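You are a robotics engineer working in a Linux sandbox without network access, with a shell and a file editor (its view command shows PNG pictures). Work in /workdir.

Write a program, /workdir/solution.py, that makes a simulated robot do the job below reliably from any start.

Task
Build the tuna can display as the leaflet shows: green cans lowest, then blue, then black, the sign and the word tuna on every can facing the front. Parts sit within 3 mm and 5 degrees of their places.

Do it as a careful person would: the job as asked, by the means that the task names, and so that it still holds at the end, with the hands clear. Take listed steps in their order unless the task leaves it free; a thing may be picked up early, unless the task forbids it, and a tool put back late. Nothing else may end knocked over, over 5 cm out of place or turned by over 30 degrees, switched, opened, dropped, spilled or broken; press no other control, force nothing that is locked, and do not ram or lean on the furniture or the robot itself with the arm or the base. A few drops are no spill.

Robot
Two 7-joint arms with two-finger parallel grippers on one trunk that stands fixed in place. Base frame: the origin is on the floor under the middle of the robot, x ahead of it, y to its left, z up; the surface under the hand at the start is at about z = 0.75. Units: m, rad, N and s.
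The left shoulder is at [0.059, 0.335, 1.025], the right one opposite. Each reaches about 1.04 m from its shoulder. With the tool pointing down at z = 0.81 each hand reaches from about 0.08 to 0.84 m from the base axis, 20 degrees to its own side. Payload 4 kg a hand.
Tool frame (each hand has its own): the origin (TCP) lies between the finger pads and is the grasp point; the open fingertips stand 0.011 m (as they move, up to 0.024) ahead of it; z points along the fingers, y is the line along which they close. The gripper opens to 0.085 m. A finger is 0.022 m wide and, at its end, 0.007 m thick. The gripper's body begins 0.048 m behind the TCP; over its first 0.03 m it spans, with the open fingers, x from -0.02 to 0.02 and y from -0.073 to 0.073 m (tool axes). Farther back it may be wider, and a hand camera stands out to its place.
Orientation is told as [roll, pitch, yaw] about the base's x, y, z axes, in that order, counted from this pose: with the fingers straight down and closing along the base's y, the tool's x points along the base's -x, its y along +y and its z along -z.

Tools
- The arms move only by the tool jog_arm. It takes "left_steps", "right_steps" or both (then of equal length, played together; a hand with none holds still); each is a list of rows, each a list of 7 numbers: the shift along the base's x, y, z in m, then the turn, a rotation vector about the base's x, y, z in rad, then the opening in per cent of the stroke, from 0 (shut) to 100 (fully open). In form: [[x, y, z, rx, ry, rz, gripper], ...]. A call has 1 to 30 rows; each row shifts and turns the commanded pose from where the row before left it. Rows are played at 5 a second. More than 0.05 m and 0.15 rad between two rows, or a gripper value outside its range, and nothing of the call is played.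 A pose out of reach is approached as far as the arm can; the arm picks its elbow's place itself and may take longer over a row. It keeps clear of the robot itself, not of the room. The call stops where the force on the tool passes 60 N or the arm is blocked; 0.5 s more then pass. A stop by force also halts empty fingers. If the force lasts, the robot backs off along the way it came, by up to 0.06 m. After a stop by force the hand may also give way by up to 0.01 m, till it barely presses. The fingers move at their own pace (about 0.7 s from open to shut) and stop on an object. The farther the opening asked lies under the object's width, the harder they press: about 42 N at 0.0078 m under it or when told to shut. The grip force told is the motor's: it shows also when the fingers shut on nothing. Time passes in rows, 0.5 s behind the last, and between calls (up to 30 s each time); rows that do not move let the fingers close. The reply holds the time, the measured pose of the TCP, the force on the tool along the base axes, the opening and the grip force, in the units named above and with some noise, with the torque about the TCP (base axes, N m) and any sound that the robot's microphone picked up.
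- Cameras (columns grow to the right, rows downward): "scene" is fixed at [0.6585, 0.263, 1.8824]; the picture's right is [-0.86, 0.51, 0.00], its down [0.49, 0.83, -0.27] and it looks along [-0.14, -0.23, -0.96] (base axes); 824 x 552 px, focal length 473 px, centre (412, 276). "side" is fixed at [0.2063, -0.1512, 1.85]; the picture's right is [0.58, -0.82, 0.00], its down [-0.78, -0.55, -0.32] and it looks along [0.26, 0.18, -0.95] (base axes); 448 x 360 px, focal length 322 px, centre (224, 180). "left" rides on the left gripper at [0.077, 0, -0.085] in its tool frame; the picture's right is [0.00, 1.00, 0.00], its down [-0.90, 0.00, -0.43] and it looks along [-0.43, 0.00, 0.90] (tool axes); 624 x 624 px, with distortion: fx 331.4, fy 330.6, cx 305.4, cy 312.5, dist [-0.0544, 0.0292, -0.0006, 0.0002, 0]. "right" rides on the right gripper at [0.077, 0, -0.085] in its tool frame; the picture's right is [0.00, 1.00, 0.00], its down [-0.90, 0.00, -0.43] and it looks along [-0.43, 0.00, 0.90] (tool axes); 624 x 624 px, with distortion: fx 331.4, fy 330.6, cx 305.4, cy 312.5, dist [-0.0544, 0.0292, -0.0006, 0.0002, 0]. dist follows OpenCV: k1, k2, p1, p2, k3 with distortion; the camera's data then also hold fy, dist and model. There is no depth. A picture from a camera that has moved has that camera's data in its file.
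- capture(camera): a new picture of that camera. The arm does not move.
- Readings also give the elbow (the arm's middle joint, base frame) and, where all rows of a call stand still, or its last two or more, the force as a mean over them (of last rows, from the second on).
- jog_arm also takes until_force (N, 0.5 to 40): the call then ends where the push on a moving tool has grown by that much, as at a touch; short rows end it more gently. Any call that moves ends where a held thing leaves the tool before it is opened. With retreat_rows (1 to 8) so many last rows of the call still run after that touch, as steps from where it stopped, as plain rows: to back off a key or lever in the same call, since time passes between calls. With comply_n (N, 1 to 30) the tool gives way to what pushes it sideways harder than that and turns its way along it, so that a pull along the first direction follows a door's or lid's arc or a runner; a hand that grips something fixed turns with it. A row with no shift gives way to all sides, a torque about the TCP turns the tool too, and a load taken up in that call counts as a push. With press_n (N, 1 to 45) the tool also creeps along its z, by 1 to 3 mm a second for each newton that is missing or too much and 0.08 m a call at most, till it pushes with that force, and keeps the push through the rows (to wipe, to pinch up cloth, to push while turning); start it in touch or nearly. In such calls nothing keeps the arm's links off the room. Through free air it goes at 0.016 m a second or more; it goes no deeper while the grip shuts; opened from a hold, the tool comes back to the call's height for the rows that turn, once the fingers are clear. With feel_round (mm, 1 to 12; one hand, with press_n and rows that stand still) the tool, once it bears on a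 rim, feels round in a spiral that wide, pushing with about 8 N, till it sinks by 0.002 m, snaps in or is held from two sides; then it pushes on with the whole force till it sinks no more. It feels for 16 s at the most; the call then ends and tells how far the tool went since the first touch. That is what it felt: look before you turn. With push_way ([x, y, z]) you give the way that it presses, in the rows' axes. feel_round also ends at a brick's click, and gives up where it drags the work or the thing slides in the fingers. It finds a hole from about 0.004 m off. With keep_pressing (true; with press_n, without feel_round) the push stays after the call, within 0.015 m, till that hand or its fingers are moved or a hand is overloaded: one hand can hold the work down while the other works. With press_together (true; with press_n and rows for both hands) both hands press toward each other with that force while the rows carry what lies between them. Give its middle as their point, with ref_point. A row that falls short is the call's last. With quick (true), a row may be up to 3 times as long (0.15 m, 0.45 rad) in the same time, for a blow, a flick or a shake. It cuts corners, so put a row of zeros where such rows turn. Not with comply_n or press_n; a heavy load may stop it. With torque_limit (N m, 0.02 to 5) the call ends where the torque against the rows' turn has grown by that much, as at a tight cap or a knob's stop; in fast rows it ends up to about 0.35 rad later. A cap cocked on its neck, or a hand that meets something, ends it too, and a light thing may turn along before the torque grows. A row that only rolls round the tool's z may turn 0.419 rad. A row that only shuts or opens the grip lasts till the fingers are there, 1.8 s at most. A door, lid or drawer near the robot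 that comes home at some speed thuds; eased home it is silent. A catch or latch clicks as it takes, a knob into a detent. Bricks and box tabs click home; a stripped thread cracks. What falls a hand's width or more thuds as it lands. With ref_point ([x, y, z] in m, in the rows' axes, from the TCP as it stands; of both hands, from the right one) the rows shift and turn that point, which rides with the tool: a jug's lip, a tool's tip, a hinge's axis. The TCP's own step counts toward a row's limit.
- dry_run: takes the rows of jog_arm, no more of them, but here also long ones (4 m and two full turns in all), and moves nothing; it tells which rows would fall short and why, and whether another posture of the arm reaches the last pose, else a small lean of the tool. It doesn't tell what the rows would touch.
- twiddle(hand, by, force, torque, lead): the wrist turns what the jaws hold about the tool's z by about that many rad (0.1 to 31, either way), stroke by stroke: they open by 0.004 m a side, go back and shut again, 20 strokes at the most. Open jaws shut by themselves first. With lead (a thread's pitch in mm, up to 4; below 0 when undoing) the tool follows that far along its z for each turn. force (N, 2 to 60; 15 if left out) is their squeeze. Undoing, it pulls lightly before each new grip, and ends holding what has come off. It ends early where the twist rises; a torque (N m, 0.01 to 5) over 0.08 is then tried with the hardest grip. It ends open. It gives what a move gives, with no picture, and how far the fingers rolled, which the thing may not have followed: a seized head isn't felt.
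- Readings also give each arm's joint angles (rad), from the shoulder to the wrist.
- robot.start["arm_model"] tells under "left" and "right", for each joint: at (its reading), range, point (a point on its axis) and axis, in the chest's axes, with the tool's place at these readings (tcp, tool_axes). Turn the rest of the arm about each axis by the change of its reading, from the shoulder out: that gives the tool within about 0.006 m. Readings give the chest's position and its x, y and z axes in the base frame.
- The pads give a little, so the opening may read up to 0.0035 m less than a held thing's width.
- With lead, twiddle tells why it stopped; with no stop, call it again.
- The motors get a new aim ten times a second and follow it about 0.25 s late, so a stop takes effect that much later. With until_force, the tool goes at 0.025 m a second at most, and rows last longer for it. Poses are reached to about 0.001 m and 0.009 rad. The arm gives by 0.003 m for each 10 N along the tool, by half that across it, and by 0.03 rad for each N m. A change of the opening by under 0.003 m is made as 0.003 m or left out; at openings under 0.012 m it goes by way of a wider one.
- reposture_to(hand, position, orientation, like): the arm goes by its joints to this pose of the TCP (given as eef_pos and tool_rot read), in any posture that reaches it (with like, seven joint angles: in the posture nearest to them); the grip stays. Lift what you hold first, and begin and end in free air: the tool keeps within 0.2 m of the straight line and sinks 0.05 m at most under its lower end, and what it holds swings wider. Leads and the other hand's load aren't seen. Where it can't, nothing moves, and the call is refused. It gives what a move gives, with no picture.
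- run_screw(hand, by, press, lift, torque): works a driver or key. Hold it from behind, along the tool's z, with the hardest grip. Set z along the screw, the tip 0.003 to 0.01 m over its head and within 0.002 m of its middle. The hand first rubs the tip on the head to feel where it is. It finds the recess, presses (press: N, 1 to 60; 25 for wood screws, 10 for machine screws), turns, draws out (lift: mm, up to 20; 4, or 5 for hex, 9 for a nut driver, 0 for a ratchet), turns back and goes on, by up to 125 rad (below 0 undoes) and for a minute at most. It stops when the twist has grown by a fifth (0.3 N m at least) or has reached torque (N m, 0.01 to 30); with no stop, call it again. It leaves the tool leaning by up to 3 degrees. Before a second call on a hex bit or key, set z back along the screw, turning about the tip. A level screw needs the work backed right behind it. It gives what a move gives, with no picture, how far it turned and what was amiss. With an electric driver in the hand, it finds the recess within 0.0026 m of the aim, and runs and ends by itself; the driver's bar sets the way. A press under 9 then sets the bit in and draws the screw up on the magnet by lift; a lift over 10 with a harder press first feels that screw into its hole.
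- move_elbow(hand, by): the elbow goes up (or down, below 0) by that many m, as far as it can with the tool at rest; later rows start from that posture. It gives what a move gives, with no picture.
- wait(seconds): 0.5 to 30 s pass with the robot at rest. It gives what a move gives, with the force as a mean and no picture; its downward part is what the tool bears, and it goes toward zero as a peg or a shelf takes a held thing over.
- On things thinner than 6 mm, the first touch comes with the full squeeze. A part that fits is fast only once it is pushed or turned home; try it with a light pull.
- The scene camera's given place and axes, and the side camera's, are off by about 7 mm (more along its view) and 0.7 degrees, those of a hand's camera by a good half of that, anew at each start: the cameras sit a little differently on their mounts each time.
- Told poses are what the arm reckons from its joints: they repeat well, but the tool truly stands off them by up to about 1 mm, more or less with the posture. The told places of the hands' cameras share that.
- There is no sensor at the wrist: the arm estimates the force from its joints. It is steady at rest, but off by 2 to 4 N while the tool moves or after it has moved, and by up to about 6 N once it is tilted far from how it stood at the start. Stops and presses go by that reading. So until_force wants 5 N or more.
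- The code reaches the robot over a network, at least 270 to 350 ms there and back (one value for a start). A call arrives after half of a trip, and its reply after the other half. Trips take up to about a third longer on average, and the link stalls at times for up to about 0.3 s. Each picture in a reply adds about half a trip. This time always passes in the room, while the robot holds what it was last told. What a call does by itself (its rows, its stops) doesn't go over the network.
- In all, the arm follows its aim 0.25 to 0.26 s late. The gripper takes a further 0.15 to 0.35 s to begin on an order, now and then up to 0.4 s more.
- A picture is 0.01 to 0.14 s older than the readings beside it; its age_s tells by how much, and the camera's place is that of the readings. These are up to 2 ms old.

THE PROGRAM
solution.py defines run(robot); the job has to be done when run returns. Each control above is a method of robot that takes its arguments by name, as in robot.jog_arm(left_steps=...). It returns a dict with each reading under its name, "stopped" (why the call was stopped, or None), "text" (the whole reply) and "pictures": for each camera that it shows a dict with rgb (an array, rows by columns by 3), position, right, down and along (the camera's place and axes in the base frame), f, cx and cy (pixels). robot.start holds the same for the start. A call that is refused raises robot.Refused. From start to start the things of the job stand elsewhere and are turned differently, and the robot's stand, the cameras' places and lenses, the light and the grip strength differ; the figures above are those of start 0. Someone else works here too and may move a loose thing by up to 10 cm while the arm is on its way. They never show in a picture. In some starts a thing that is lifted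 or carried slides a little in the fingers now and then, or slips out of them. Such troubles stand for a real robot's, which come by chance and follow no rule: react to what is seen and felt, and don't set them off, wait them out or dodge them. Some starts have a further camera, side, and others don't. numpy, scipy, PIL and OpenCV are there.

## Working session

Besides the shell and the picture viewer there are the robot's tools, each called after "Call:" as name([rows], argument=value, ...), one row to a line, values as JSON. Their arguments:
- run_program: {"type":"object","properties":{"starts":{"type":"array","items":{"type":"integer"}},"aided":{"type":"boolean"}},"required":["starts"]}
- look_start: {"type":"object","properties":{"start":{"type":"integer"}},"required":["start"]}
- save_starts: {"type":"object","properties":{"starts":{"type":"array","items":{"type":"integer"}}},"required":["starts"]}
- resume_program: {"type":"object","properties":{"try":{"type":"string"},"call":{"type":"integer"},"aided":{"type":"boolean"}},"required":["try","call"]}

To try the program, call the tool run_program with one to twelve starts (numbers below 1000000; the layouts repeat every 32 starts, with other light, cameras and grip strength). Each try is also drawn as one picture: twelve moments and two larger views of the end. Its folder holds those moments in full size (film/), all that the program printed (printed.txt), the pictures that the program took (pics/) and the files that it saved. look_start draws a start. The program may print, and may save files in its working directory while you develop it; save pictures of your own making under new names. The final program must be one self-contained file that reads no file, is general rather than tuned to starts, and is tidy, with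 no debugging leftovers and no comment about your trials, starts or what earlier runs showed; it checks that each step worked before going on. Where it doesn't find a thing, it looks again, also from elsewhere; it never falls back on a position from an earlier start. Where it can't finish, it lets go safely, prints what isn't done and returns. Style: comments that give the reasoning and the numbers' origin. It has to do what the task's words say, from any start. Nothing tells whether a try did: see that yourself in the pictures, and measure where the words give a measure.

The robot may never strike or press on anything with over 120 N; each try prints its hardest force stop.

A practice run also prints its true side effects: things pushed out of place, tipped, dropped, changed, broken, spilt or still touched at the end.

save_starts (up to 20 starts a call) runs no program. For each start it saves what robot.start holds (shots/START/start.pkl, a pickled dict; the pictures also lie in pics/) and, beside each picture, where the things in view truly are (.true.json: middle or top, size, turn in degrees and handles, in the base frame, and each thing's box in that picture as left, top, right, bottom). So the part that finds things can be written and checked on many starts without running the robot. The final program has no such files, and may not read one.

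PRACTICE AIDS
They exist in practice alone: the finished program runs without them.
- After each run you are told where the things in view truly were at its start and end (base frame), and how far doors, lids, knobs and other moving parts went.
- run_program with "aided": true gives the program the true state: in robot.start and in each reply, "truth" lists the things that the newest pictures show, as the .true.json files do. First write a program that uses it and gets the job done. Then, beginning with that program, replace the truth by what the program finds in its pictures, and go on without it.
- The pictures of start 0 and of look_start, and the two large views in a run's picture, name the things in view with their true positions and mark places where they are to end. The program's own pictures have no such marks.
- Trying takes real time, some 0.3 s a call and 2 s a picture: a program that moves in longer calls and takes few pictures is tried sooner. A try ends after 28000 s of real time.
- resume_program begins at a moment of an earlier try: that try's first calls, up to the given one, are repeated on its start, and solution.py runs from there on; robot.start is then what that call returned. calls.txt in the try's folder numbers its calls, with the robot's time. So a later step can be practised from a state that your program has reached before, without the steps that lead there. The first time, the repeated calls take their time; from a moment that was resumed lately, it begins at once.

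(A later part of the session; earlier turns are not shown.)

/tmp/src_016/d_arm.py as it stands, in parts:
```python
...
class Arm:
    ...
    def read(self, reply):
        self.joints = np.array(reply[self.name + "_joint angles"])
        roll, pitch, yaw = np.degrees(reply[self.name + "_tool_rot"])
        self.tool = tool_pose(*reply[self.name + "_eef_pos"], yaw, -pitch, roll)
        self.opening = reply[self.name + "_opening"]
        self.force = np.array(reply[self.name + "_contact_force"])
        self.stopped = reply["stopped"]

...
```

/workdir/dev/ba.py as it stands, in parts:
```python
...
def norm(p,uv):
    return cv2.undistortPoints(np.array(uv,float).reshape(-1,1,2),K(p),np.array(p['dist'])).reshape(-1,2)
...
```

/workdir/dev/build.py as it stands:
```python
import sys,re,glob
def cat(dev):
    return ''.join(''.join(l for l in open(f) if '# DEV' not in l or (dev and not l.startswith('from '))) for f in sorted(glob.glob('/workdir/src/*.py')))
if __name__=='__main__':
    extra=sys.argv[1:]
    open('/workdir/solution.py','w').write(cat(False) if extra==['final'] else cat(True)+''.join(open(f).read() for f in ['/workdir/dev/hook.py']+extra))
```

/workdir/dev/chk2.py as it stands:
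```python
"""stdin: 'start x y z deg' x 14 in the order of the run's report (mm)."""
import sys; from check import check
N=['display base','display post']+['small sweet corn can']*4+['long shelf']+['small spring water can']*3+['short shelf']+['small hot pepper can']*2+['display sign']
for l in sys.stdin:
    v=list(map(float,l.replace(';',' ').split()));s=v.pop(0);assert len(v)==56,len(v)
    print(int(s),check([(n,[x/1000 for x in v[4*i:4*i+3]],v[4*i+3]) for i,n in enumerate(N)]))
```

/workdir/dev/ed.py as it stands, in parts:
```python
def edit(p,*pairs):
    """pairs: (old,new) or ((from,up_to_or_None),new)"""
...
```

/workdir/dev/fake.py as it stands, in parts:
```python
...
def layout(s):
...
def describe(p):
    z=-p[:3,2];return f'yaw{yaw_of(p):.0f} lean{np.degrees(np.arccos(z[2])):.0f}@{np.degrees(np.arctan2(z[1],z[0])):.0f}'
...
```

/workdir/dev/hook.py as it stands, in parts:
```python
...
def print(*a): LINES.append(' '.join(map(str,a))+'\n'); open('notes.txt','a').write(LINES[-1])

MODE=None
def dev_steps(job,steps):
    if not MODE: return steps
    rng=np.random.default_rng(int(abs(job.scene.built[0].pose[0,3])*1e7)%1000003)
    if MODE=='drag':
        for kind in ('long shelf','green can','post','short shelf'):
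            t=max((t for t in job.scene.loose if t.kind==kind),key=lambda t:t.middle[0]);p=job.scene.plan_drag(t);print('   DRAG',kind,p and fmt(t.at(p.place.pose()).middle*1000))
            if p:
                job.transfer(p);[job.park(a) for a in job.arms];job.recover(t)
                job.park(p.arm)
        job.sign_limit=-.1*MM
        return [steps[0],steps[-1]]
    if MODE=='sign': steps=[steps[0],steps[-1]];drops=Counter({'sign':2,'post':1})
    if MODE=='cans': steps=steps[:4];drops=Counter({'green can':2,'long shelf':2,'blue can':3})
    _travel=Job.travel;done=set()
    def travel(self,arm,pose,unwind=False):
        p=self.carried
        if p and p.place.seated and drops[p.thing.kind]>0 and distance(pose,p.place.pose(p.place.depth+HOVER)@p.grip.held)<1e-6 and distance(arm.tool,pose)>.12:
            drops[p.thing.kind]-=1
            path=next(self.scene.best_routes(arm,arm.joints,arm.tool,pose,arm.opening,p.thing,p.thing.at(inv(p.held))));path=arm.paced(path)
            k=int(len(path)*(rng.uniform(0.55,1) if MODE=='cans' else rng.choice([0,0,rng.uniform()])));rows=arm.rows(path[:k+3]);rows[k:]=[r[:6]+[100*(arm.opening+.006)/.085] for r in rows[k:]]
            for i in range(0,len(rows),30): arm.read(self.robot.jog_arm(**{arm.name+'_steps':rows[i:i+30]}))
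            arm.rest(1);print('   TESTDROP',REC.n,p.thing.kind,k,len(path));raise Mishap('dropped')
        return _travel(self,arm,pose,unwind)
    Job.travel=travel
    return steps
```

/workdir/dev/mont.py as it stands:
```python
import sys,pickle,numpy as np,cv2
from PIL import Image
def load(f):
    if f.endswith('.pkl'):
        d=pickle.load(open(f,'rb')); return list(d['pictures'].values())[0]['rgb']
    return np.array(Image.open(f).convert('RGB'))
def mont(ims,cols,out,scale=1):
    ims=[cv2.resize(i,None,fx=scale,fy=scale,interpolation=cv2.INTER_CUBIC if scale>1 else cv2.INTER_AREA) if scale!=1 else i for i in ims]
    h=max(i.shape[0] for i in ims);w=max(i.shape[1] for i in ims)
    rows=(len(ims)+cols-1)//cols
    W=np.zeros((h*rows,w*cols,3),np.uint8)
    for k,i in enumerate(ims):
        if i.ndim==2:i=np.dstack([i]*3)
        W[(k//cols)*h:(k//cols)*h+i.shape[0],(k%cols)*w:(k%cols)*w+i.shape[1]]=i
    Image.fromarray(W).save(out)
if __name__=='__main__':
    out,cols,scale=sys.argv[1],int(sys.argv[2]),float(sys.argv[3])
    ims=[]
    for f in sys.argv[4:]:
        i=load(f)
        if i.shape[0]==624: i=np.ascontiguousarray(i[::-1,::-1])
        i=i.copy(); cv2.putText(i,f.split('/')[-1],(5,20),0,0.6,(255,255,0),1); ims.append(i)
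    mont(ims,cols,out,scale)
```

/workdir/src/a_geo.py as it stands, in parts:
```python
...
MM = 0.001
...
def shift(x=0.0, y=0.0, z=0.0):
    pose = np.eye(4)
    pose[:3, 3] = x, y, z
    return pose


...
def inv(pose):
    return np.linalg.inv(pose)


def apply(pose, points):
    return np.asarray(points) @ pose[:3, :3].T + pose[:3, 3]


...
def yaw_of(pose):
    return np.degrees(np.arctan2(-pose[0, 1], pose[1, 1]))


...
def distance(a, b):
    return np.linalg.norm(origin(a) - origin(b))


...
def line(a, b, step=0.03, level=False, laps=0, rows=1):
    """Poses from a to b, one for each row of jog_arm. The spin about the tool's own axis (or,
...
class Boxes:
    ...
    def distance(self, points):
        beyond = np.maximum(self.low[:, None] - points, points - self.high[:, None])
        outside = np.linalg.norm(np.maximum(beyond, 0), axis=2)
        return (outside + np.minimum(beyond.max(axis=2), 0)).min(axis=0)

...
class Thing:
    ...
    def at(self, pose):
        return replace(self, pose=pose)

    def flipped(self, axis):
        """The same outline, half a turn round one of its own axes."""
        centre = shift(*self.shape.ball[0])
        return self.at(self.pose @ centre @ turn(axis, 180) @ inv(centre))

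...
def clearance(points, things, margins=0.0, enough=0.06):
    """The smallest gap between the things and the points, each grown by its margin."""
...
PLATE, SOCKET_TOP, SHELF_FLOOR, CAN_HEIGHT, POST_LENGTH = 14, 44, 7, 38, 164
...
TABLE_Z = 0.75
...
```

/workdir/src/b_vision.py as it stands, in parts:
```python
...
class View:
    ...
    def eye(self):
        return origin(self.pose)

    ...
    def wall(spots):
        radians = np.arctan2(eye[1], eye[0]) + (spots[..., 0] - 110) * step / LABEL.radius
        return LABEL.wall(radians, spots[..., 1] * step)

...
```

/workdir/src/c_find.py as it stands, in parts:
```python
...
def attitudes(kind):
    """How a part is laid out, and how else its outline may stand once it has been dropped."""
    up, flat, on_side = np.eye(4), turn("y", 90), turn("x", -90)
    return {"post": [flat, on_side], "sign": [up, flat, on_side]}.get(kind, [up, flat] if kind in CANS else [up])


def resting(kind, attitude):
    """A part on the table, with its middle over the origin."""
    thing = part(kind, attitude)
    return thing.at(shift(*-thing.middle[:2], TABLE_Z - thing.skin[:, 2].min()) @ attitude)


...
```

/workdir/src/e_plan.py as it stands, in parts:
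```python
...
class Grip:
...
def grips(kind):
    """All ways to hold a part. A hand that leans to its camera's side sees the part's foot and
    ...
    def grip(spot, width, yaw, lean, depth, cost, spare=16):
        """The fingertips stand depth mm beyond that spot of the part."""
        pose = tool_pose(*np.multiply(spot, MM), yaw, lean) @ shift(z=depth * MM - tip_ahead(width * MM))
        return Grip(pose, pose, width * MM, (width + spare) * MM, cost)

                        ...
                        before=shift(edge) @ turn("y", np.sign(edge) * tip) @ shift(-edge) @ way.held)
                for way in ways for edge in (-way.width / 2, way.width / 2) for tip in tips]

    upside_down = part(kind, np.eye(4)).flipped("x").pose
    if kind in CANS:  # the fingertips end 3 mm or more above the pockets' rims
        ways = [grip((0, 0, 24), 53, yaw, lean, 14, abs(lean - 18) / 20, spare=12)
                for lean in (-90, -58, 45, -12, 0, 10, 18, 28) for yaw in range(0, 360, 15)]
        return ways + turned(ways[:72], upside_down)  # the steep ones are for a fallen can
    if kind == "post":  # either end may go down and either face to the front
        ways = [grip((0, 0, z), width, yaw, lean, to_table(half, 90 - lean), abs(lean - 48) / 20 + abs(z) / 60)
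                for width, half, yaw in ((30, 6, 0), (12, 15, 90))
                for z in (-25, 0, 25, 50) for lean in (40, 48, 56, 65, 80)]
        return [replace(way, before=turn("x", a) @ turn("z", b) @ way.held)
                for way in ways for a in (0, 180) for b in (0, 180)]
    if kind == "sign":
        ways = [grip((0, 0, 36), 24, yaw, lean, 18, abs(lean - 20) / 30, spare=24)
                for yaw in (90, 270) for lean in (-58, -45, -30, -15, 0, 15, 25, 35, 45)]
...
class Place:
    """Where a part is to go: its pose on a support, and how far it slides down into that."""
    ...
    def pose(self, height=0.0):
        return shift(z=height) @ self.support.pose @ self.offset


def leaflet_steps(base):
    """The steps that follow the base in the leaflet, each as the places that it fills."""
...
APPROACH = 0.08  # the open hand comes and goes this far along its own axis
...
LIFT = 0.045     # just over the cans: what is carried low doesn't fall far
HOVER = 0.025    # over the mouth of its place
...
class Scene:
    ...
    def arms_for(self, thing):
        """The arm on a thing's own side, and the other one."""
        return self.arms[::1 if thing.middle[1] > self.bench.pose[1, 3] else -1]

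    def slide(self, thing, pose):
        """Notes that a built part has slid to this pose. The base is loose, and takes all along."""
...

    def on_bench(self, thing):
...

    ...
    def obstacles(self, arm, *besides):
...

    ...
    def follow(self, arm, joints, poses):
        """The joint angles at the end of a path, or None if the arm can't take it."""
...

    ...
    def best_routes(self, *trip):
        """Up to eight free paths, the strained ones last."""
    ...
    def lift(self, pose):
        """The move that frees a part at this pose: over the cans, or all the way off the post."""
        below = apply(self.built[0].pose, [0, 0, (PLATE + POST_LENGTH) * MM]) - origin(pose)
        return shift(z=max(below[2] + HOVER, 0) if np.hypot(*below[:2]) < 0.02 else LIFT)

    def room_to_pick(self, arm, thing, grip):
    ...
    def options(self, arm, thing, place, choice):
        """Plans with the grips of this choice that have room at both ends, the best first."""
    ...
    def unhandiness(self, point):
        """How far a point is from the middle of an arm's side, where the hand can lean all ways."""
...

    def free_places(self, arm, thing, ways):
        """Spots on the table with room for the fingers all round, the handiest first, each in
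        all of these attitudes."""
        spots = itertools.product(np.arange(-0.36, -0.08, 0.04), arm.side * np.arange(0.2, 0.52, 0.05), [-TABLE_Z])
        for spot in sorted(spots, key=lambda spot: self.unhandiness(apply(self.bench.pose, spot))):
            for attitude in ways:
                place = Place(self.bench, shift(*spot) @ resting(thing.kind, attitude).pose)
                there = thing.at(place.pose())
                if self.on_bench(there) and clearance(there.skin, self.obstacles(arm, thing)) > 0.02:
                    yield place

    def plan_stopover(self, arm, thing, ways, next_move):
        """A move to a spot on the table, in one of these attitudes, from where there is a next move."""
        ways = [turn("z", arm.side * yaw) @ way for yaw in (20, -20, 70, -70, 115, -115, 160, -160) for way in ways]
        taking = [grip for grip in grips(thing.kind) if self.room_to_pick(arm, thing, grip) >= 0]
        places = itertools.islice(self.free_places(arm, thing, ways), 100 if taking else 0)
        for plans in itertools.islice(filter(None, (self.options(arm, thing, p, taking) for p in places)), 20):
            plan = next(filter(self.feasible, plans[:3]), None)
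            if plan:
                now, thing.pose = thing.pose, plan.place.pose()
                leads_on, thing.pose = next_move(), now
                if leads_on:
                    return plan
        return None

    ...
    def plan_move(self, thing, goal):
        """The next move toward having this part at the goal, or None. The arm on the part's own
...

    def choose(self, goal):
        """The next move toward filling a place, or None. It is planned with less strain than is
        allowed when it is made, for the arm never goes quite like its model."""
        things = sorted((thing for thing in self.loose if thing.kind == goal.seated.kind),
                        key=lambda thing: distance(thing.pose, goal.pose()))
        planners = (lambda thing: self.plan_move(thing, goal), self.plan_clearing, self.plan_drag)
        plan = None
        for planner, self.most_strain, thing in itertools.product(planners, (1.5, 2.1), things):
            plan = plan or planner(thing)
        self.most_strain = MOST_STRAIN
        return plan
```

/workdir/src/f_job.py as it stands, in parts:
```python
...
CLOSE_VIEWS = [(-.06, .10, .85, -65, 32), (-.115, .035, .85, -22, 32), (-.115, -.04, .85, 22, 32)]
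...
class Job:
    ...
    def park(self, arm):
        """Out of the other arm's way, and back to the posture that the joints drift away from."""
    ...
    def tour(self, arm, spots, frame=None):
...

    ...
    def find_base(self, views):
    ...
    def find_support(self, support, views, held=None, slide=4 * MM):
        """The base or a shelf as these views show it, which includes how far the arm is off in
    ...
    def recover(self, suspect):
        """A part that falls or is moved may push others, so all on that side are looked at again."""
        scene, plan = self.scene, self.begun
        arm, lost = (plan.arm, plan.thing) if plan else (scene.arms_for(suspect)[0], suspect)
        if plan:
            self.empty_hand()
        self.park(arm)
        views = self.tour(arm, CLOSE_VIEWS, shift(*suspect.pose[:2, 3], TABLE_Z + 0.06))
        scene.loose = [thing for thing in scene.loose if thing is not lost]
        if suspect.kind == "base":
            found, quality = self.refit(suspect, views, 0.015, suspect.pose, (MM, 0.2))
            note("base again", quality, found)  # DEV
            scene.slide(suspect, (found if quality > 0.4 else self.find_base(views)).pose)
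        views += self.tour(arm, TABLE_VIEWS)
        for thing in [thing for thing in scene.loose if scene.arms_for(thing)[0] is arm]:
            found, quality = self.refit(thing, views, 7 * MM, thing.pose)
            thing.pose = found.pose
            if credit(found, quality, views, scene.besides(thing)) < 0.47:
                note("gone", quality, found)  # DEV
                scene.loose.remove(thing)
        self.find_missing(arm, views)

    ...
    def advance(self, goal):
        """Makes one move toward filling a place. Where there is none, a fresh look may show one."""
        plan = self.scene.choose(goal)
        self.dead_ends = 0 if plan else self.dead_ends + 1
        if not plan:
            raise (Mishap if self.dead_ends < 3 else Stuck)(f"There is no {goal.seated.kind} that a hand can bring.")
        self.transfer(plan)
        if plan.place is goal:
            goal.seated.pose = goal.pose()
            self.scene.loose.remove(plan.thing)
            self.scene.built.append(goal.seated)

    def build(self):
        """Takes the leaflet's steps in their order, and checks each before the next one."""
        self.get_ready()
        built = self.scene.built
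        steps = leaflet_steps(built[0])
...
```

```bash
cd /workdir/dev; python3 chk2.py <<'E'
28 550 -36 772 -85;585 -33 846 95;535 -68 783 -85;524 52 783 -83;530 -7 783 -84;540 -128 783 -85;550 -36 807 -85;532 -37 828 -85;539 -97 828 -84;527 23 828 -83;551 -35 852 -85;536 -68 873 -85;531 -7 873 -85;585 -33 933 -85
29 601 8 772 -100;634 2 846 80;578 -18 783 -100;599 101 783 -99;588 41 783 -99;566 -77 783 -100;601 7 807 -100;583 11 828 -100;573 -49 828 -100;593 70 828 -100;600 9 852 -100;577 -17 873 -99;588 41 873 -100;635 3 933 -100
30 593 -86 772 -91;627 -86 846 89;574 -115 783 -91;577 5 783 -90;576 -55 783 -90;573 -175 783 -90;593 -85 807 -90;574 -85 828 -90;574 -145 828 -91;576 -25 828 -89;592 -84 852 -91;574 -114 873 -91;575 -55 873 -91;627 -86 933 -91
31 606 0 772 -101;639 -7 846 79;582 -26 783 -101;607 91 783 -101;594 33 783 -101;570 -86 783 -102;605 0 807 -101;587 3 828 -102;576 -56 828 -102;599 61 828 -102;606 0 852 -101;582 -27 873 -102;594 32 873 -102;640 -7 933 -101
E
python3 - <<'E'
import glob,numpy as np,cv2
from PIL import Image
from mont import mont
ims=[]
for s in (26,27):
    F=sorted(glob.glob(f'/workdir/runs/026_start{s}/pics/*t.png'),key=lambda f:int(f.split('/')[-1].split('_')[0]))
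    for f in (F[4],F[5],F[8]):
        im=np.ascontiguousarray(np.array(Image.open(f).convert('RGB'))[::-1,::-1]);cv2.putText(im,str(s),(5,25),0,0.8,(255,255,0),2);ims.append(im)
mont(ims,3,'m.png',0.8)
E
cat ../src/c_find.py
```

```text
28 OK  worst 2.3 mm (short shelf), 2 deg (small sweet corn can)
29 OK  worst 1.8 mm (small hot pepper can), 1 deg (small sweet corn can)
30 OK  worst 2.0 mm (short shelf), 2 deg (small spring water can)
31 OK  worst 1.7 mm (small sweet corn can), 1 deg (small sweet corn can)
from b_vision import *  # DEV
# ---------------------------------------------------------------------------- finding things

class Search:
    """Slides outlines over a patch of the table. For each height, all pictures are laid onto
    the level plane there: only edges that truly are at that height come to lie on each other."""

    def __init__(self, views, x_range, y_range, step, others=()):
        self.views, self.step, self.others = views, step, others
        self.grid = plane_grid(np.eye(4), x_range, y_range, step)
        self.fields = {}

    def field(self, level):
        """The edges at a height, as complex numbers whose angle is twice their direction."""
        if level not in self.fields:
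            total, count = 0, 0.3
            for view in self.views:
                rgb, seen = view.flatten(self.grid + [0, 0, level * self.step], self.others)
                rgb = cv2.GaussianBlur(rgb, None, 0.8)
                dx, dy = np.gradient(rgb, axis=(0, 1))
                faint = FAINT_EDGE * (cv2.blur(rgb.mean(axis=2), (7, 7)) + 20)
                edge = ((dy - 1j * dx) ** 2).mean(axis=2) / ((dx ** 2 + dy ** 2).mean(axis=2) + faint ** 2)
                total, count = total + seen * edge, count + seen
            self.fields[level] = (total / count).astype(np.complex64)
        return self.fields[level]

    def best(self, guesses, count):
        """The best places for a thing, which is given over the origin in each way it may lie. Any
        long line fits the edges of one direction, so the worse of two directions counts more."""
        rows, columns = self.grid.shape[:2]
        top, winner = np.zeros((rows, columns), np.float32), np.zeros((rows, columns), int)
        for number, guess in enumerate(guesses):
            scores = np.zeros((2, rows, columns), np.float32)
            eyes = apply(inv(guess.pose), [[-1, side, TABLE_Z + 2] for side in (-0.5, 0.5)])
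            points, ways = map(np.concatenate, zip(*map(guess.shape.edges, eyes)))
            points, ways = apply(guess.pose, points), ways @ guess.pose[:3, :3].T
            level = np.flatnonzero(abs(ways[:, 2]) < 0.5)
            along = abs(ways[level] @ ways[level[0]]) > 0.7
            for score, family in zip(scores, (level[along], level[~along])):
                some = family[::1 + len(family) // 45]
                for (i, j, k), (x, y, _) in zip(np.rint(points[some] / self.step).astype(int), ways[some]):
                    moved = self.field(k)[max(i, 0):max(rows + i, 0), max(j, 0):max(columns + j, 0)]
                    score[max(-i, 0):max(rows - i, 0), max(-j, 0):max(columns - j, 0)] += (
                        moved * np.complex64((x - 1j * y) ** 2 / len(some))).real
            score = 0.75 * scores.min(axis=0) + 0.25 * scores.max(axis=0)
            winner[score > top] = number
            top = np.maximum(top, score)
        peaks = np.argwhere((top == ndimage.maximum_filter(top, 9)) & (top > 0.1))
        peaks = sorted(map(tuple, peaks), key=lambda peak: -top[peak])[:count]
        guesses = [guesses[winner[peak]] for peak in peaks]
        self.last = [top[p] for p in peaks]  # DEV
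        return [guess.at(shift(*self.grid[peak]) @ guess.pose) for guess, peak in zip(guesses, peaks)]


def fit_bench(x, y, views, others=()):
    found, _ = fit(Thing("bench", BENCH, shift(x, y, TABLE_Z)), views, others, slide=0.015, twist=0)
    return found.at(shift(*found.pose[:2, 3], TABLE_Z))


def find_bench(views):
    """The bench, or None. Its long edges match anywhere along y, so its two ends are weighed alone."""
    search = Search(views, (0.2, 1.2), (-0.9, 0.9), 6 * MM)
    xs, ys = search.grid[:, 0, 0], search.grid[0, :, 1]
    for guess in search.best([Thing("bench", BENCH, shift(z=TABLE_Z))], 1):
        on_top = abs(xs - guess.middle[0]) < 0.19
        across = search.field(round(TABLE_Z / search.step))[on_top].real.mean(axis=0)
        ends = sum(np.interp(ys + end[0, 1], ys, across, 0, 0) for end in (BENCH.low, BENCH.high))
        if ends.max() > 0.5:  # other lines on the bench give up to 0.4
            return fit_bench(guess.pose[0, 3], ys[ends.argmax()], views)
    return None


# The print is the same on all cans: from and to in degrees from the middle of the front (the
# fish and the word tuna, between two dashed lines), bottom and top in mm, and how dense it is.
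WHITE_PRINT = [(-152, -99, 7, 30, 0.9),                              # table of nutrients
               (93, 137, 9, 28, 1.0), (98, 130, 14, 25, -0.6)]       # bar code
INK_PRINT = [(-81, -72, 5, 33, 0.5), (71, 80, 5, 33, 0.5),           # dashed lines
             (-58, -56, 15, 27, 0.4), (-41, -39, 15, 27, 0.4),       # fish
             (-27, -21, 21, 33, 1.0),                                # t
             (-13, -7, 21, 31, 1.0), (-2, 4, 21, 31, 1.0),           # u
             (11, 17, 21, 31, 1.0), (23, 29, 21, 31, 1.0),           # n
             (35, 46, 21, 31, 0.5), (46, 52, 21, 31, 1.0),           # a
             (-30, 58, 14, 18, 0.3)]                                 # flavour


@functools.lru_cache(maxsize=None)
def label_print(kind):
    """The label's brightness, by mm and degree. The ink is light on black and else dark."""
    sheet = np.zeros((CAN_HEIGHT, 360))
    for patches, sign in ((WHITE_PRINT, 1), (INK_PRINT, 0.8 if kind == "black can" else -0.6)):
        for left, right, bottom, top, density in patches:
            sheet[bottom:top, 180 + left:180 + right] += sign * density
    return sheet


def label_edges(sheet):
    """The steps along the label: unlike its brightness, they don't change with gloss and shade."""
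    return ndimage.gaussian_filter(sheet, (1, 2), order=(0, 1), mode=("nearest", "wrap"))[5:32]


def read_label(can, views, others=()):
    """Unrolls the can's wall. Gives the can with its true turn, and how well the print
    matches, as a correlation."""
    wall = LABEL.wall(np.radians(np.arange(0.5, 360)), np.arange(0.5, CAN_HEIGHT)[:, None] * MM)
    points, normals = apply(can.pose, wall), unit(wall * [1, 1, 0]) @ can.pose[:3, :3].T
    edges, weight = 0, 1e-9
    for view in views:
        facing = (unit(view.eye - points) * normals).sum(axis=2)
        seen = view.sees(points[:, ::4], others).repeat(4, axis=1)
        seen = ndimage.minimum_filter(seen, (3, 9), mode=("nearest", "wrap"))
        sharpness = (seen * np.maximum(facing - 0.2, 0) / distance(view.pose, can.pose))[5:32] ** 2
        red = view.colours(points)[..., 0]  # green and blue differ most from white in red
        edges, weight = edges + label_edges(np.log(red + 20)) * sharpness, weight + sharpness
    if weight.max() < 0.1:
        return can, 0.0
    edges, model, weight = edges / weight, label_edges(label_print(can.kind)), np.sqrt(weight)

    def slide(a, b):
        return fft.irfft((fft.rfft(a) * fft.rfft(b).conj()).sum(axis=0))

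    match = slide(weight * edges, model) / np.sqrt(slide(weight, model ** 2 + 1e-4)
                                                   * (weight * edges ** 2).sum())
    read_label.second = np.roll(match,-match.argmax())[7:-7].max()  # DEV
    return can.at(can.pose @ turn("z", match.argmax())), match.max()


def tint(thing, views, others, points, normals):
    """How much greener, bluer and brighter than the table round it these points of a thing
    are, as logarithms. Views from the side count less: gloss washes the colours out there."""
    points, normals = apply(thing.pose, points), normals @ thing.pose[:3, :3].T
    radius = thing.shape.ball[1] + (0.025 if thing.middle[2] < TABLE_Z + 0.03 else 0.09)
    ring = Cylinder(radius / MM, 0, 0).wall(np.arange(0, 6.3, 0.1), TABLE_Z)
    ring[:, :2] += thing.middle[:2]
    total, weight = np.zeros(3), 1e-9
    for view in views:
        facing = (unit(view.eye - points) * normals).sum(axis=1) * view.sees(points, others)
        seen, bare = facing > max(0.2, 0.6 * facing.max()), view.sees(ring, [thing, *others])
        if seen.sum() > 10 and bare.sum() > 5:
            table = np.log(view.colours(ring[bare]) + 10)
            table = np.median(table[table[:, 0] >= np.median(table[:, 0])], axis=0)  # not the wall
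            red, green, blue = (np.log(view.colours(points[seen]) + 10) - table).mean(axis=0)
            share = (facing[seen] ** 6).sum() / distance(view.pose, thing.pose) ** 2
            total += share * np.array([green - (red + blue) / 2, blue - red, green])
            weight += share
    return total / weight


def recognise_sign(sign, views, others):
    """The sign is cream in front and else blue. Its title is darker than the line below, and
    its socket darker than its top."""

    def patch(x, y, z, normal):
        points = np.array(list(itertools.product(*(np.arange(a, b + 1) * MM for a, b in (x, y, z)))))
        return tint(sign, views, others, points, np.array(normal))

    def darker(a, b):
        return b[2] - a[2] if a.any() and b.any() else 0.0

    blue = [patch((x, x), (-55, 55), (8, 42), [x / 12, 0, 0])[1] for x in (-12, 12)]
    rims = [patch((-8, 8), (25, 55), (z, z), [0, 0, z / 25 - 1]) for z in (0, 50)]
    holes = [patch((-3, 3), (-10, 10), (z, z), [0, 0, z / 25 - 1]) for z in (0, 50)]
    if not any(blue) or max(*blue, rims[0][1], rims[1][1]) < 0.25 or any(0 != rim[1] < 0.12 for rim in rims):
        return None
    x = 12 if (blue[0] > 0.25 if blue[0] else blue[1] < 0.25) else -12
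    lines = [patch((x, x), (-52, 52), z, [x / 12, 0, 0]) for z in ((15, 22), (28, 35))]
    upright = darker(lines[1], lines[0]) + darker(holes[0], rims[0]) - darker(holes[1], rims[1])
    recognise_sign.info = np.array([darker(lines[1], lines[0]), darker(holes[0], rims[0]), darker(holes[1], rims[1])])  # DEV
    sign = sign.flipped("z") if x > 0 else sign
    return sign if upright + 0.15 * sign.pose[2, 2] > 0 else sign.flipped("x")


def recognise(thing, views, others):
    """Checks a fitted shape by its colours. Gives the part as it truly lies, or None. The limits
    lie midway between the tints of the parts and that of the bare table, which is 0."""
    if thing.kind == "sign":
        return recognise_sign(thing, views, others)
    if thing.kind in CANS:
        wall = LABEL.wall(np.arange(0, 6.3, 0.1), np.arange(5, 32, 3)[:, None] * MM).reshape(-1, 3)
        green, blue, _ = tint(thing, views, others, wall, unit(wall * [1, 1, 0]))
        can = part("green can" if green > 0.05 else "blue can" if blue > 0.16 else "black can", thing.pose)
        (can, match), (flipped, other) = (read_label(way, views, others) for way in (can, can.flipped("x")))
        return None if max(match, other) < 0.4 else flipped if other > match + 0.1 * can.pose[2, 2] else can
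    skin = thing.shape.skin
    _, blue, light = tint(thing, views, others, 0.8 * skin + 0.2 * skin.mean(axis=0), thing.pose[2, :3])
    fitting = {"post": blue < -0.15, "base": blue > 0.25}.get(thing.kind, light > -0.1)
    return thing if fitting else None


def attitudes(kind):
    """How a part is laid out, and how else its outline may stand once it has been dropped."""
    up, flat, on_side = np.eye(4), turn("y", 90), turn("x", -90)
    return {"post": [flat, on_side], "sign": [up, flat, on_side]}.get(kind, [up, flat] if kind in CANS else [up])


def resting(kind, attitude):
    """A part on the table, with its middle over the origin."""
    thing = part(kind, attitude)
    return thing.at(shift(*-thing.middle[:2], TABLE_Z - thing.skin[:, 2].min()) @ attitude)


def levelled(thing):
    """The attitude in which a tilted part would come to rest on the table."""
    up = thing.pose[2, :3]
    rolls = thing.kind in CANS and abs(up[2]) < 0.7
    up = thing.pose[:3, :3] @ unit(up * ([1, 1, 0] if rolls else abs(up) == abs(up).max()))
    return rotate(unit(np.cross(up, [0, 0, 1])) * np.arccos(min(up[2], 1))) @ thing.pose


def is_askew(thing):
    """Whether a part leans on something. The post and its sign lean by up to 4 degrees anyway."""
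    return angle(thing.pose, levelled(thing)) > 6


def overlap(thing, others):
    """The share of a thing's surface that lies over 4 mm deep in the others."""
    skin = thing.shape.skin
    points = apply(thing.pose, skin - 4 * MM * np.sign(skin - thing.shape.ball[0]))
    return sum((other.shape.distance(apply(inv(other.pose), points)) < 0).mean() for other in others)


PERCHES = (9, 16, 38, 52, 61, 97, 106, 142)  # mm: the tops of loose parts and of the display's tiers


def guesses_for(kind, disorder):
    """Lists of the ways in which a part may lie over the origin. Disorder 0: as it is laid out;
    1: also tipped over; 2: also on top of something, or leaning on it."""

    def turned(things, span):
        upright = all(thing.kind in CANS and tilt_of(thing.pose) < 1 for thing in things)
        return [thing.at(turn("z", yaw) @ thing.pose) for thing in things
                for yaw in range(0, 1 if upright else span, 10 if kind in CANS else 4 + 2 * (disorder > 1))]

    for attitude in attitudes(kind)[:None if disorder else 1]:
        thing, span = resting(kind, attitude), 360 if "shelf" in kind or kind == "base" else 180
        yield turned([thing], span)
        if disorder > 1 and thing.middle[2] < TABLE_Z + 0.04:
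            yield turned([thing.at(shift(z=z * MM) @ thing.pose) for z in PERCHES], span)
            yield turned([resting(kind, turn("z", -way) @ turn("y", tilt) @ turn("z", way) @ attitude)
                          for way in range(0, 360, 180 if kind in CANS else 45) for tilt in (7, 15, 23, 32, 41)], span)


def fit_found(guess, views, known, disorder):
    """Fits a guess. A fallen can may have its lid at either end. What may be leaning is rocked
    for as long as that makes it fit better."""

    def best(guesses, **limits):
        return max((fit(way, views, known, **limits) for way in guesses), key=lambda found: found[1])

    ways = [guess, guess.flipped("x")] if disorder and guess.kind in CANS else [guess]
    thing, quality = best(ways, slide=7 * MM, twist=4)
    while disorder > 1 and quality > 0.38:
        middle = shift(*thing.middle)
        rocked = best((thing.at(middle @ turn(axis, tilt) @ inv(middle) @ thing.pose)
                       for axis in "xy" for tilt in (-6, 6)), slide=4 * MM, twist=2, firm=(3 * MM, 4))
        if rocked[1] < quality + 0.02:
            break
        thing, quality = rocked
    return thing, credit(thing, quality, views, known)


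def credit(thing, quality, views, known):
    """How far a fit of this quality can be trusted. Long edges fit many a line, and the shelves
    half fit each other: a shelf's tab and the sign's ends tell more. A true post fits to 0.9."""
    if thing.kind == "post":
        return quality - 0.2
    if quality > 0.3 and "shelf" in thing.kind:
        return min(quality, fit(replace(thing, shape=Boxes(*TAB)), views, known, slide=3 * MM, twist=0)[1])
    if quality > 0.3 and thing.kind == "sign":
        return (quality + fit(replace(thing, shape=Ends(SIGN, spacing=2)), views, known, slide=MM, twist=0)[1]) / 2
    return quality


def find_parts(search, wanted, known, disorder=0, least=0.47):
    """Those of the wanted kinds that are in sight besides the known things. True parts show 0.5
    to 0.9 of their edges; the clearest fits claim their spots first."""
    fits, wanted = [], list(wanted)
    for kind, count in Counter(CANS[0] if kind in CANS else kind for kind in wanted).items():
        for guesses in guesses_for(kind, disorder):
            guesses = [guess for guess in search.best(guesses, count + len(known) + 7)
                       if overlap(guess, known) <= 0.15 * (disorder > 1)]
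            fits += [fit_found(guess, search.views, known, disorder) for guess in guesses[:count + 7 - 2 * disorder]]
    fits.sort(key=lambda pair: -pair[1])
    likely = [thing for thing, quality in fits if quality > least and overlap(thing, known) < 0.05]
    find_parts.fits = fits  # DEV
    found = []
    for thing in likely:
        if not overlap(thing, found):
            nearby = [other for other in likely if other.kind in CANS and not overlap(other, [thing])]
            thing = recognise(thing, search.views, known + nearby)
            if thing and thing.kind in wanted:
                wanted.remove(thing.kind)
                found.append(thing)
    return found
```

View /workdir/dev/m.png

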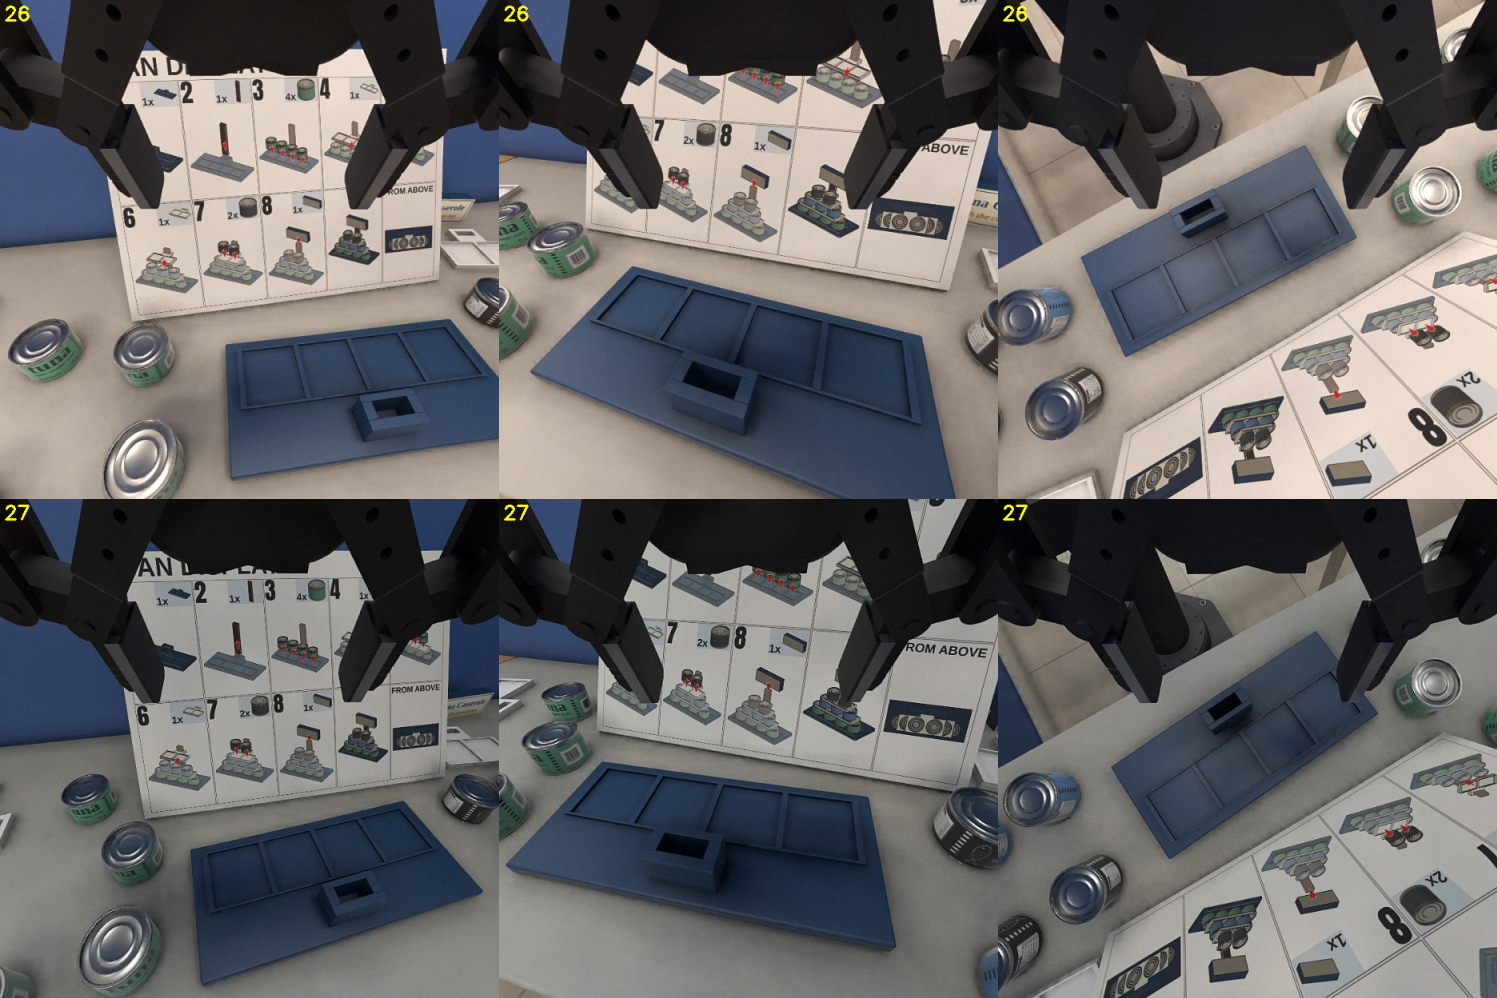

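```bash
cd /workdir/dev && cp -r ../src src_v1 && python3 - <<'E'
from ed import edit
edit('src/e_plan.py',
('''    if kind == "post":  # either end may''',
'''    if kind == "base":  # by its socket; pads on the broad faces bear the plate's overhang best
        return [grip((0, 0, 36), width, yaw, lean, 14, abs(lean) / 30 + width / 20)
                for width, yaws in ((25.5, (90, 270)), (47.4, (0, 180))) for yaw in yaws for lean in (-15, 0, 15)]
    if kind == "post":  # either end may'''),
('''        return shift(z=max(below[2] + HOVER, 0) if np.hypot(*below[:2]) < 0.02 else LIFT)
''','''        on_post = np.hypot(*below[:2]) < 0.02 and pose[2, 3] > TABLE_Z + PLATE * MM
        return shift(z=max(below[2] + HOVER, 0) if on_post else LIFT)
'''),
(('''    def free_places(self''','''    def plan_stopover('''),
'''    def spots(self, arm, thing):
        """Where on the bench a part may be set down, the handiest spot first. The base stays midway
        between the leaflet and the bench's edge, as near as can be to where it lies."""
        if thing.kind == "base":
            spots = itertools.product(np.linspace(-0.32, -0.28, 5), np.linspace(-0.06, 0.06, 13), [-TABLE_Z])
            return sorted(spots, key=lambda spot: np.linalg.norm(apply(self.bench.pose, spot) - thing.middle))
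        spots = itertools.product(np.arange(-0.36, -0.08, 0.04), arm.side * np.arange(0.2, 0.52, 0.05), [-TABLE_Z])
        return sorted(spots, key=lambda spot: self.unhandiness(apply(self.bench.pose, spot)))

    def free_places(self, arm, thing, ways):
        """Those spots that leave room for the fingers, each in all of these attitudes."""
        needed = 0.008 if thing.kind == "base" else 0.02  # no finger goes beside the base
        for spot, attitude in itertools.product(self.spots(arm, thing), ways):
            place = Place(self.bench, shift(*spot) @ resting(thing.kind, attitude).pose)
            there = thing.at(place.pose())
            if self.on_bench(there) and clearance(there.skin, self.obstacles(arm, thing)) > needed:
                yield place

    def plan_turning(self, base):
        """A move after which the base faces the robot, or None."""
        plans = (plan for arm in self.arms_for(base)
                 for place in itertools.islice(self.free_places(arm, base, [np.eye(4)]), 3)
                 for plan in self.options(arm, base, place, grips("base")))
        return next(filter(self.feasible, plans), None)

'''),
('''    def choose(self, goal):
        """The next move toward filling a place, or None. It is planned with less strain than is
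        allowed when it is made, for the arm never goes quite like its model."""
        things = sorted((thing for thing in self.loose if thing.kind == goal.seated.kind),
                        key=lambda thing: distance(thing.pose, goal.pose()))
        planners = (lambda thing: self.plan_move(thing, goal), self.plan_clearing, self.plan_drag)
        plan = None
''','''    def base_is_ready(self):
        """Whether the base stands wholly on the bench with its front to the room, and not, say, to
        the wall. Once the post is in, it stays as it is."""
        base = self.built[0]
        return len(self.built) > 1 or (abs(yaw_of(base.pose)) < 20 and self.on_bench(base))

    def choose(self, goal):
        """The next move toward filling a place, or None. It is planned with less strain than is
        allowed when it is made, for the arm never goes quite like its model."""
        things = sorted((thing for thing in self.loose if thing.kind == goal.seated.kind),
                        key=lambda thing: distance(thing.pose, goal.pose()))
        planners = (lambda thing: self.plan_move(thing, goal), self.plan_clearing, self.plan_drag)
        if not self.base_is_ready():
            things, planners = self.built, (self.plan_turning, self.plan_clearing)
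        plan = None
'''))
edit('src/f_job.py',
('''            scene.slide(suspect, (found if quality > 0.4 else self.find_base(views)).pose)
''','''            handled = plan and lost is suspect  # its outline would also fit after half a turn
            scene.slide(suspect, (self.find_base(views) if handled or quality < 0.4 else found).pose)
'''),
('''            self.scene.built.append(goal.seated)
''','''            self.scene.built.append(goal.seated)
        elif plan.thing.kind == "base":  # all places count from it, so it is measured anew
            self.park(plan.arm)
            views = self.tour(plan.arm, CLOSE_VIEWS, shift(*plan.thing.pose[:2, 3], TABLE_Z + 0.06))
            self.find_support(plan.thing, views, slide=0.01)
'''))
E
cat ed.py; sed -n '/def spots/,/def plan_stopover/p' ../src/e_plan.py | tail -14; cat fake.py | head -60; cat m_sign.py
```

```text
def edit(p,*pairs):
    """pairs: (old,new) or ((from,up_to_or_None),new)"""
    p='/workdir/'+p;s=open(p).read()
    for a,b in pairs:
        if isinstance(a,tuple):
            i=s.index(a[0]);j=s.index(a[1],i) if a[1] else len(s);s=s[:i]+b+s[j:]
        else:
            assert s.count(a)==1,(a,s.count(a));s=s.replace(a,b)
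    open(p,'w').write(s)
        for spot, attitude in itertools.product(self.spots(arm, thing), ways):
            place = Place(self.bench, shift(*spot) @ resting(thing.kind, attitude).pose)
            there = thing.at(place.pose())
            if self.on_bench(there) and clearance(there.skin, self.obstacles(arm, thing)) > needed:
                yield place

    def plan_turning(self, base):
        """A move after which the base faces the robot, or None."""
        plans = (plan for arm in self.arms_for(base)
                 for place in itertools.islice(self.free_places(arm, base, [np.eye(4)]), 3)
                 for plan in self.options(arm, base, place, grips("base")))
        return next(filter(self.feasible, plans), None)

    def plan_stopover(self, arm, thing, ways, next_move):
import sys; sys.path.insert(0,'/workdir/src')
from dv import *
from e_plan import *
import json,glob
class R: pass
def layout(s):
    r=R();r.start=pickle.load(open(f'/workdir/shots/{s}/start.pkl','rb'))
    T,lf=truths([{'truth':json.load(open(f))['things']} for f in glob.glob(f'/workdir/shots/{s}/pics/*.true.json')])
    base=[t for t in T if t.kind=='base'][0]
    if lf: B=Thing('bench',BENCH,shift(lf[0]+.0995,lf[1],.75))
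    else: B=Thing('bench',BENCH,shift(*{3:(.9155,-.09),7:(.9155,-.04),11:(.8655,.01),12:(.9655,.01)}[s],.75))
    arms=[Arm(r,'left'),Arm(r,'right')]
    S=Scene(arms,B);S.built=[base];S.loose=[t for t in T if t is not base]
    return S
def park(a):
    a.tool=tool_pose(0.36,a.side*0.33,1.08,a.side*20,0)
    q=np.array(a.POSTURE);a.joints=a.follow(q,line(a.chain(q)[0],a.tool))[-1]
def describe(p):
    z=-p[:3,2];return f'yaw{yaw_of(p):.0f} lean{np.degrees(np.arccos(z[2])):.0f}@{np.degrees(np.arctan2(z[1],z[0])):.0f}'
def sim(s,verbose=False,prep=None):
    S=layout(s)
    if prep: prep(S)
    base=S.built[0];out=[]
    for a in S.arms: park(a)
    def install(goal):
        kind=goal.seated.kind
        t0=time.time();legs=0
        if not any(t.kind==kind for t in S.loose):
            out.append(kind+' absent');t=part(kind,goal.pose());S.built.append(t);return t
        for k in range(5):
            p=S.choose(goal)
            if p is None: break
            a,t,g=p.arm,p.thing,p.grip
            pick,put=t.pose@g.before,p.place.pose()@g.held;near,lifted=pick@shift(z=-APPROACH),shift(z=LIFT)@pick;over=shift(z=p.place.depth+HOVER)@put
            p1=next(S.best_routes(a,a.joints,a.tool,near,g.opening));j=a.follow(a.joints,p1)[-1];j1=S.follow(a,j,line(near,pick));j=S.follow(a,j1,line(pick,lifted))
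            p2=next(S.best_routes(a,j,lifted,over,g.width,t,t.at(inv(g.held))));j=a.follow(j,p2)[-1];j2=S.follow(a,j,line(over,put))
            Q=a.follow(a.joints,p1+line(near,pick)+line(pick,lifted)+p2+line(over,put))
            if verbose: print(kind,a.name,describe(pick),'->',describe(put),len(p1),len(p2),f'zmax {max(x[2,3] for x in p2):.2f} gaps {S.room_to_pick(a,t,g)*1e3:.0f} {S.room_to_place(a,t,p.place,g)*1e3:.0f} q6min {abs(Q[:,5]).min():.2f}',j1[2:],j2[2:])
            t.pose=p.place.pose();legs+=1
            a.tool=put@shift(z=-APPROACH);a.joints=S.follow(a,j2,line(put,a.tool))
            park(a)
            if p.place is goal: break
        else: p=None
        if p is None: t=[t for t in S.loose if t.kind==kind][0];t.pose=goal.pose()
        out.append(f"{kind[:3]}:{legs if p else 'FAIL'}({time.time()-t0:.0f})")
        S.loose.remove(t);S.built.append(t);return t
    for step in leaflet_steps(base):
        for goal in step: install(goal)
    print(s,*out,flush=True)
if __name__=='__main__':
    for s in sys.argv[1:]: sim(int(s),len(sys.argv)<=3)
MODE='sign'
```

```bash
cd /workdir/dev && cat > tbase.py <<'E'
from fake import *
for s in map(int,sys.argv[1:]):
    S=layout(s);b=S.built[0];b.pose=b.flipped('z').pose
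    for a in S.arms: park(a)
    goal=leaflet_steps(b)[0][0];t0=time.time();p=S.choose(goal);dt=time.time()-t0
    if not p: print(s,'NONE');continue
    a,t,g=p.arm,p.thing,p.grip
    pick,put=t.pose@g.before,p.place.pose()@g.held;near,lifted=pick@shift(z=-APPROACH),S.lift(t.pose)@pick;over=shift(z=HOVER)@put
    p1=next(S.best_routes(a,a.joints,a.tool,near,g.opening));j=a.follow(a.joints,p1)[-1];j=S.follow(a,j,line(near,pick)+line(pick,lifted))
    p2=next(S.best_routes(a,j,lifted,over,g.width,t,t.at(inv(g.held))))
    M=np.array([apply(inv(S.bench.pose),t.at(q@inv(g.held)).middle) for q in p2])*1000
    print(s,a.name,describe(pick),'->',describe(put),len(p1),len(p2),'from',(apply(inv(S.bench.pose),b.middle)*1000)[:2].round(),'to',M[-1,:2].round(),'minx %.0f height %.0f'%(M[:,0].min(),M[:,2].max()-22),'leaflet gap %.0f'%(1000*min(clearance(t.at(q@inv(g.held)).skin,[S.leaflet]) for q in p2)),'%.1fs'%dt)
E
export OMP_NUM_THREADS=1; (python3 tbase.py 0 1 2 3 4 5 6 7 > a.txt 2>&1 &  python3 tbase.py 8 9 10 11 12 13 14 15 > b.txt 2>&1; wait); cat a.txt b.txt
```

```text
0 left yaw-96 lean0@-180 -> yaw90 lean0@-180 31 30 from [-308.    8.] to [-310.   10.] minx -365 height 95 leaflet gap 27 1.5s
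1 right yaw-90 lean0@-180 -> yaw90 lean0@-180 17 30 from [-314.   -4.] to [-310.  -10.] minx -318 height 95 leaflet gap 14 4.2s
2 left yaw-83 lean0@-180 -> yaw90 lean0@-180 33 30 from [-318.    8.] to [-320.   10.] minx -365 height 60 leaflet gap 15 0.8s
3 right yaw-90 lean0@-180 -> yaw90 lean0@-180 13 29 from [-329.   -9.] to [-320.  -10.] minx -366 height 60 leaflet gap 22 1.0s
4 right yaw-88 lean0@-180 -> yaw90 lean0@-180 14 30 from [-316.  -11.] to [-320.  -10.] minx -326 height 95 leaflet gap 18 1.5s
5 right yaw-81 lean0@-180 -> yaw90 lean0@-180 15 30 from [-319.   -7.] to [-320.  -10.] minx -365 height 60 leaflet gap 15 1.0s
6 left yaw-83 lean0@-180 -> yaw90 lean0@-180 33 30 from [-326.    5.] to [-320.    0.] minx -366 height 60 leaflet gap 19 0.9s
7 left yaw-85 lean0@-180 -> yaw90 lean0@-180 32 33 from [-301.   14.] to [-300.   10.] minx -364 height 95 leaflet gap 22 1.0s
8 left yaw-76 lean0@-180 -> yaw90 lean0@-180 33 33 from [-309.   11.] to [-310.   10.] minx -364 height 95 leaflet gap 26 1.1s
9 left yaw-89 lean0@-180 -> yaw90 lean0@-180 32 32 from [-277.    1.] to [-280.    0.] minx -364 height 95 leaflet gap 20 1.3s
10 right yaw-89 lean0@-180 -> yaw90 lean0@-180 12 32 from [-287.  -10.] to [-290.  -10.] minx -364 height 95 leaflet gap 20 1.3s
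11 right yaw-96 lean0@-180 -> yaw90 lean0@-180 15 28 from [-317.   -9.] to [-320.  -10.] minx -365 height 60 leaflet gap 15 0.9s
12 left yaw-90 lean0@-180 -> yaw90 lean0@-180 32 28 from [-332.    9.] to [-320.   10.] minx -366 height 45 leaflet gap 16 0.6s
13 right yaw-95 lean0@-180 -> yaw90 lean0@-180 16 31 from [-283.   -5.] to [-280.  -10.] minx -364 height 95 leaflet gap 20 3.7s
14 left yaw-93 lean0@-180 -> yaw90 lean0@-180 31 29 from [-319.    6.] to [-320.   10.] minx -365 height 60 leaflet gap 16 0.8s
15 left yaw-89 lean0@-180 -> yaw90 lean0@-180 32 32 from [-278.   10.] to [-280.   10.] minx -364 height 95 leaflet gap 20 1.0s
```

```bash
cd /workdir && python3 - <<'E'
s=open('dev/hook.py').read()
if "MODE=='post'" not in s:
    s=s.replace("    if not MODE: return steps\n","    if not MODE: return steps\n    if MODE=='post': return steps[:1]\n")
    open('dev/hook.py','w').write(s)
open('dev/m_post.py','w').write("MODE='post'\n")
E
python3 dev/build.py dev/m_post.py && python3 -c "import solution; print(solution.MODE)"
```

```text
post
```

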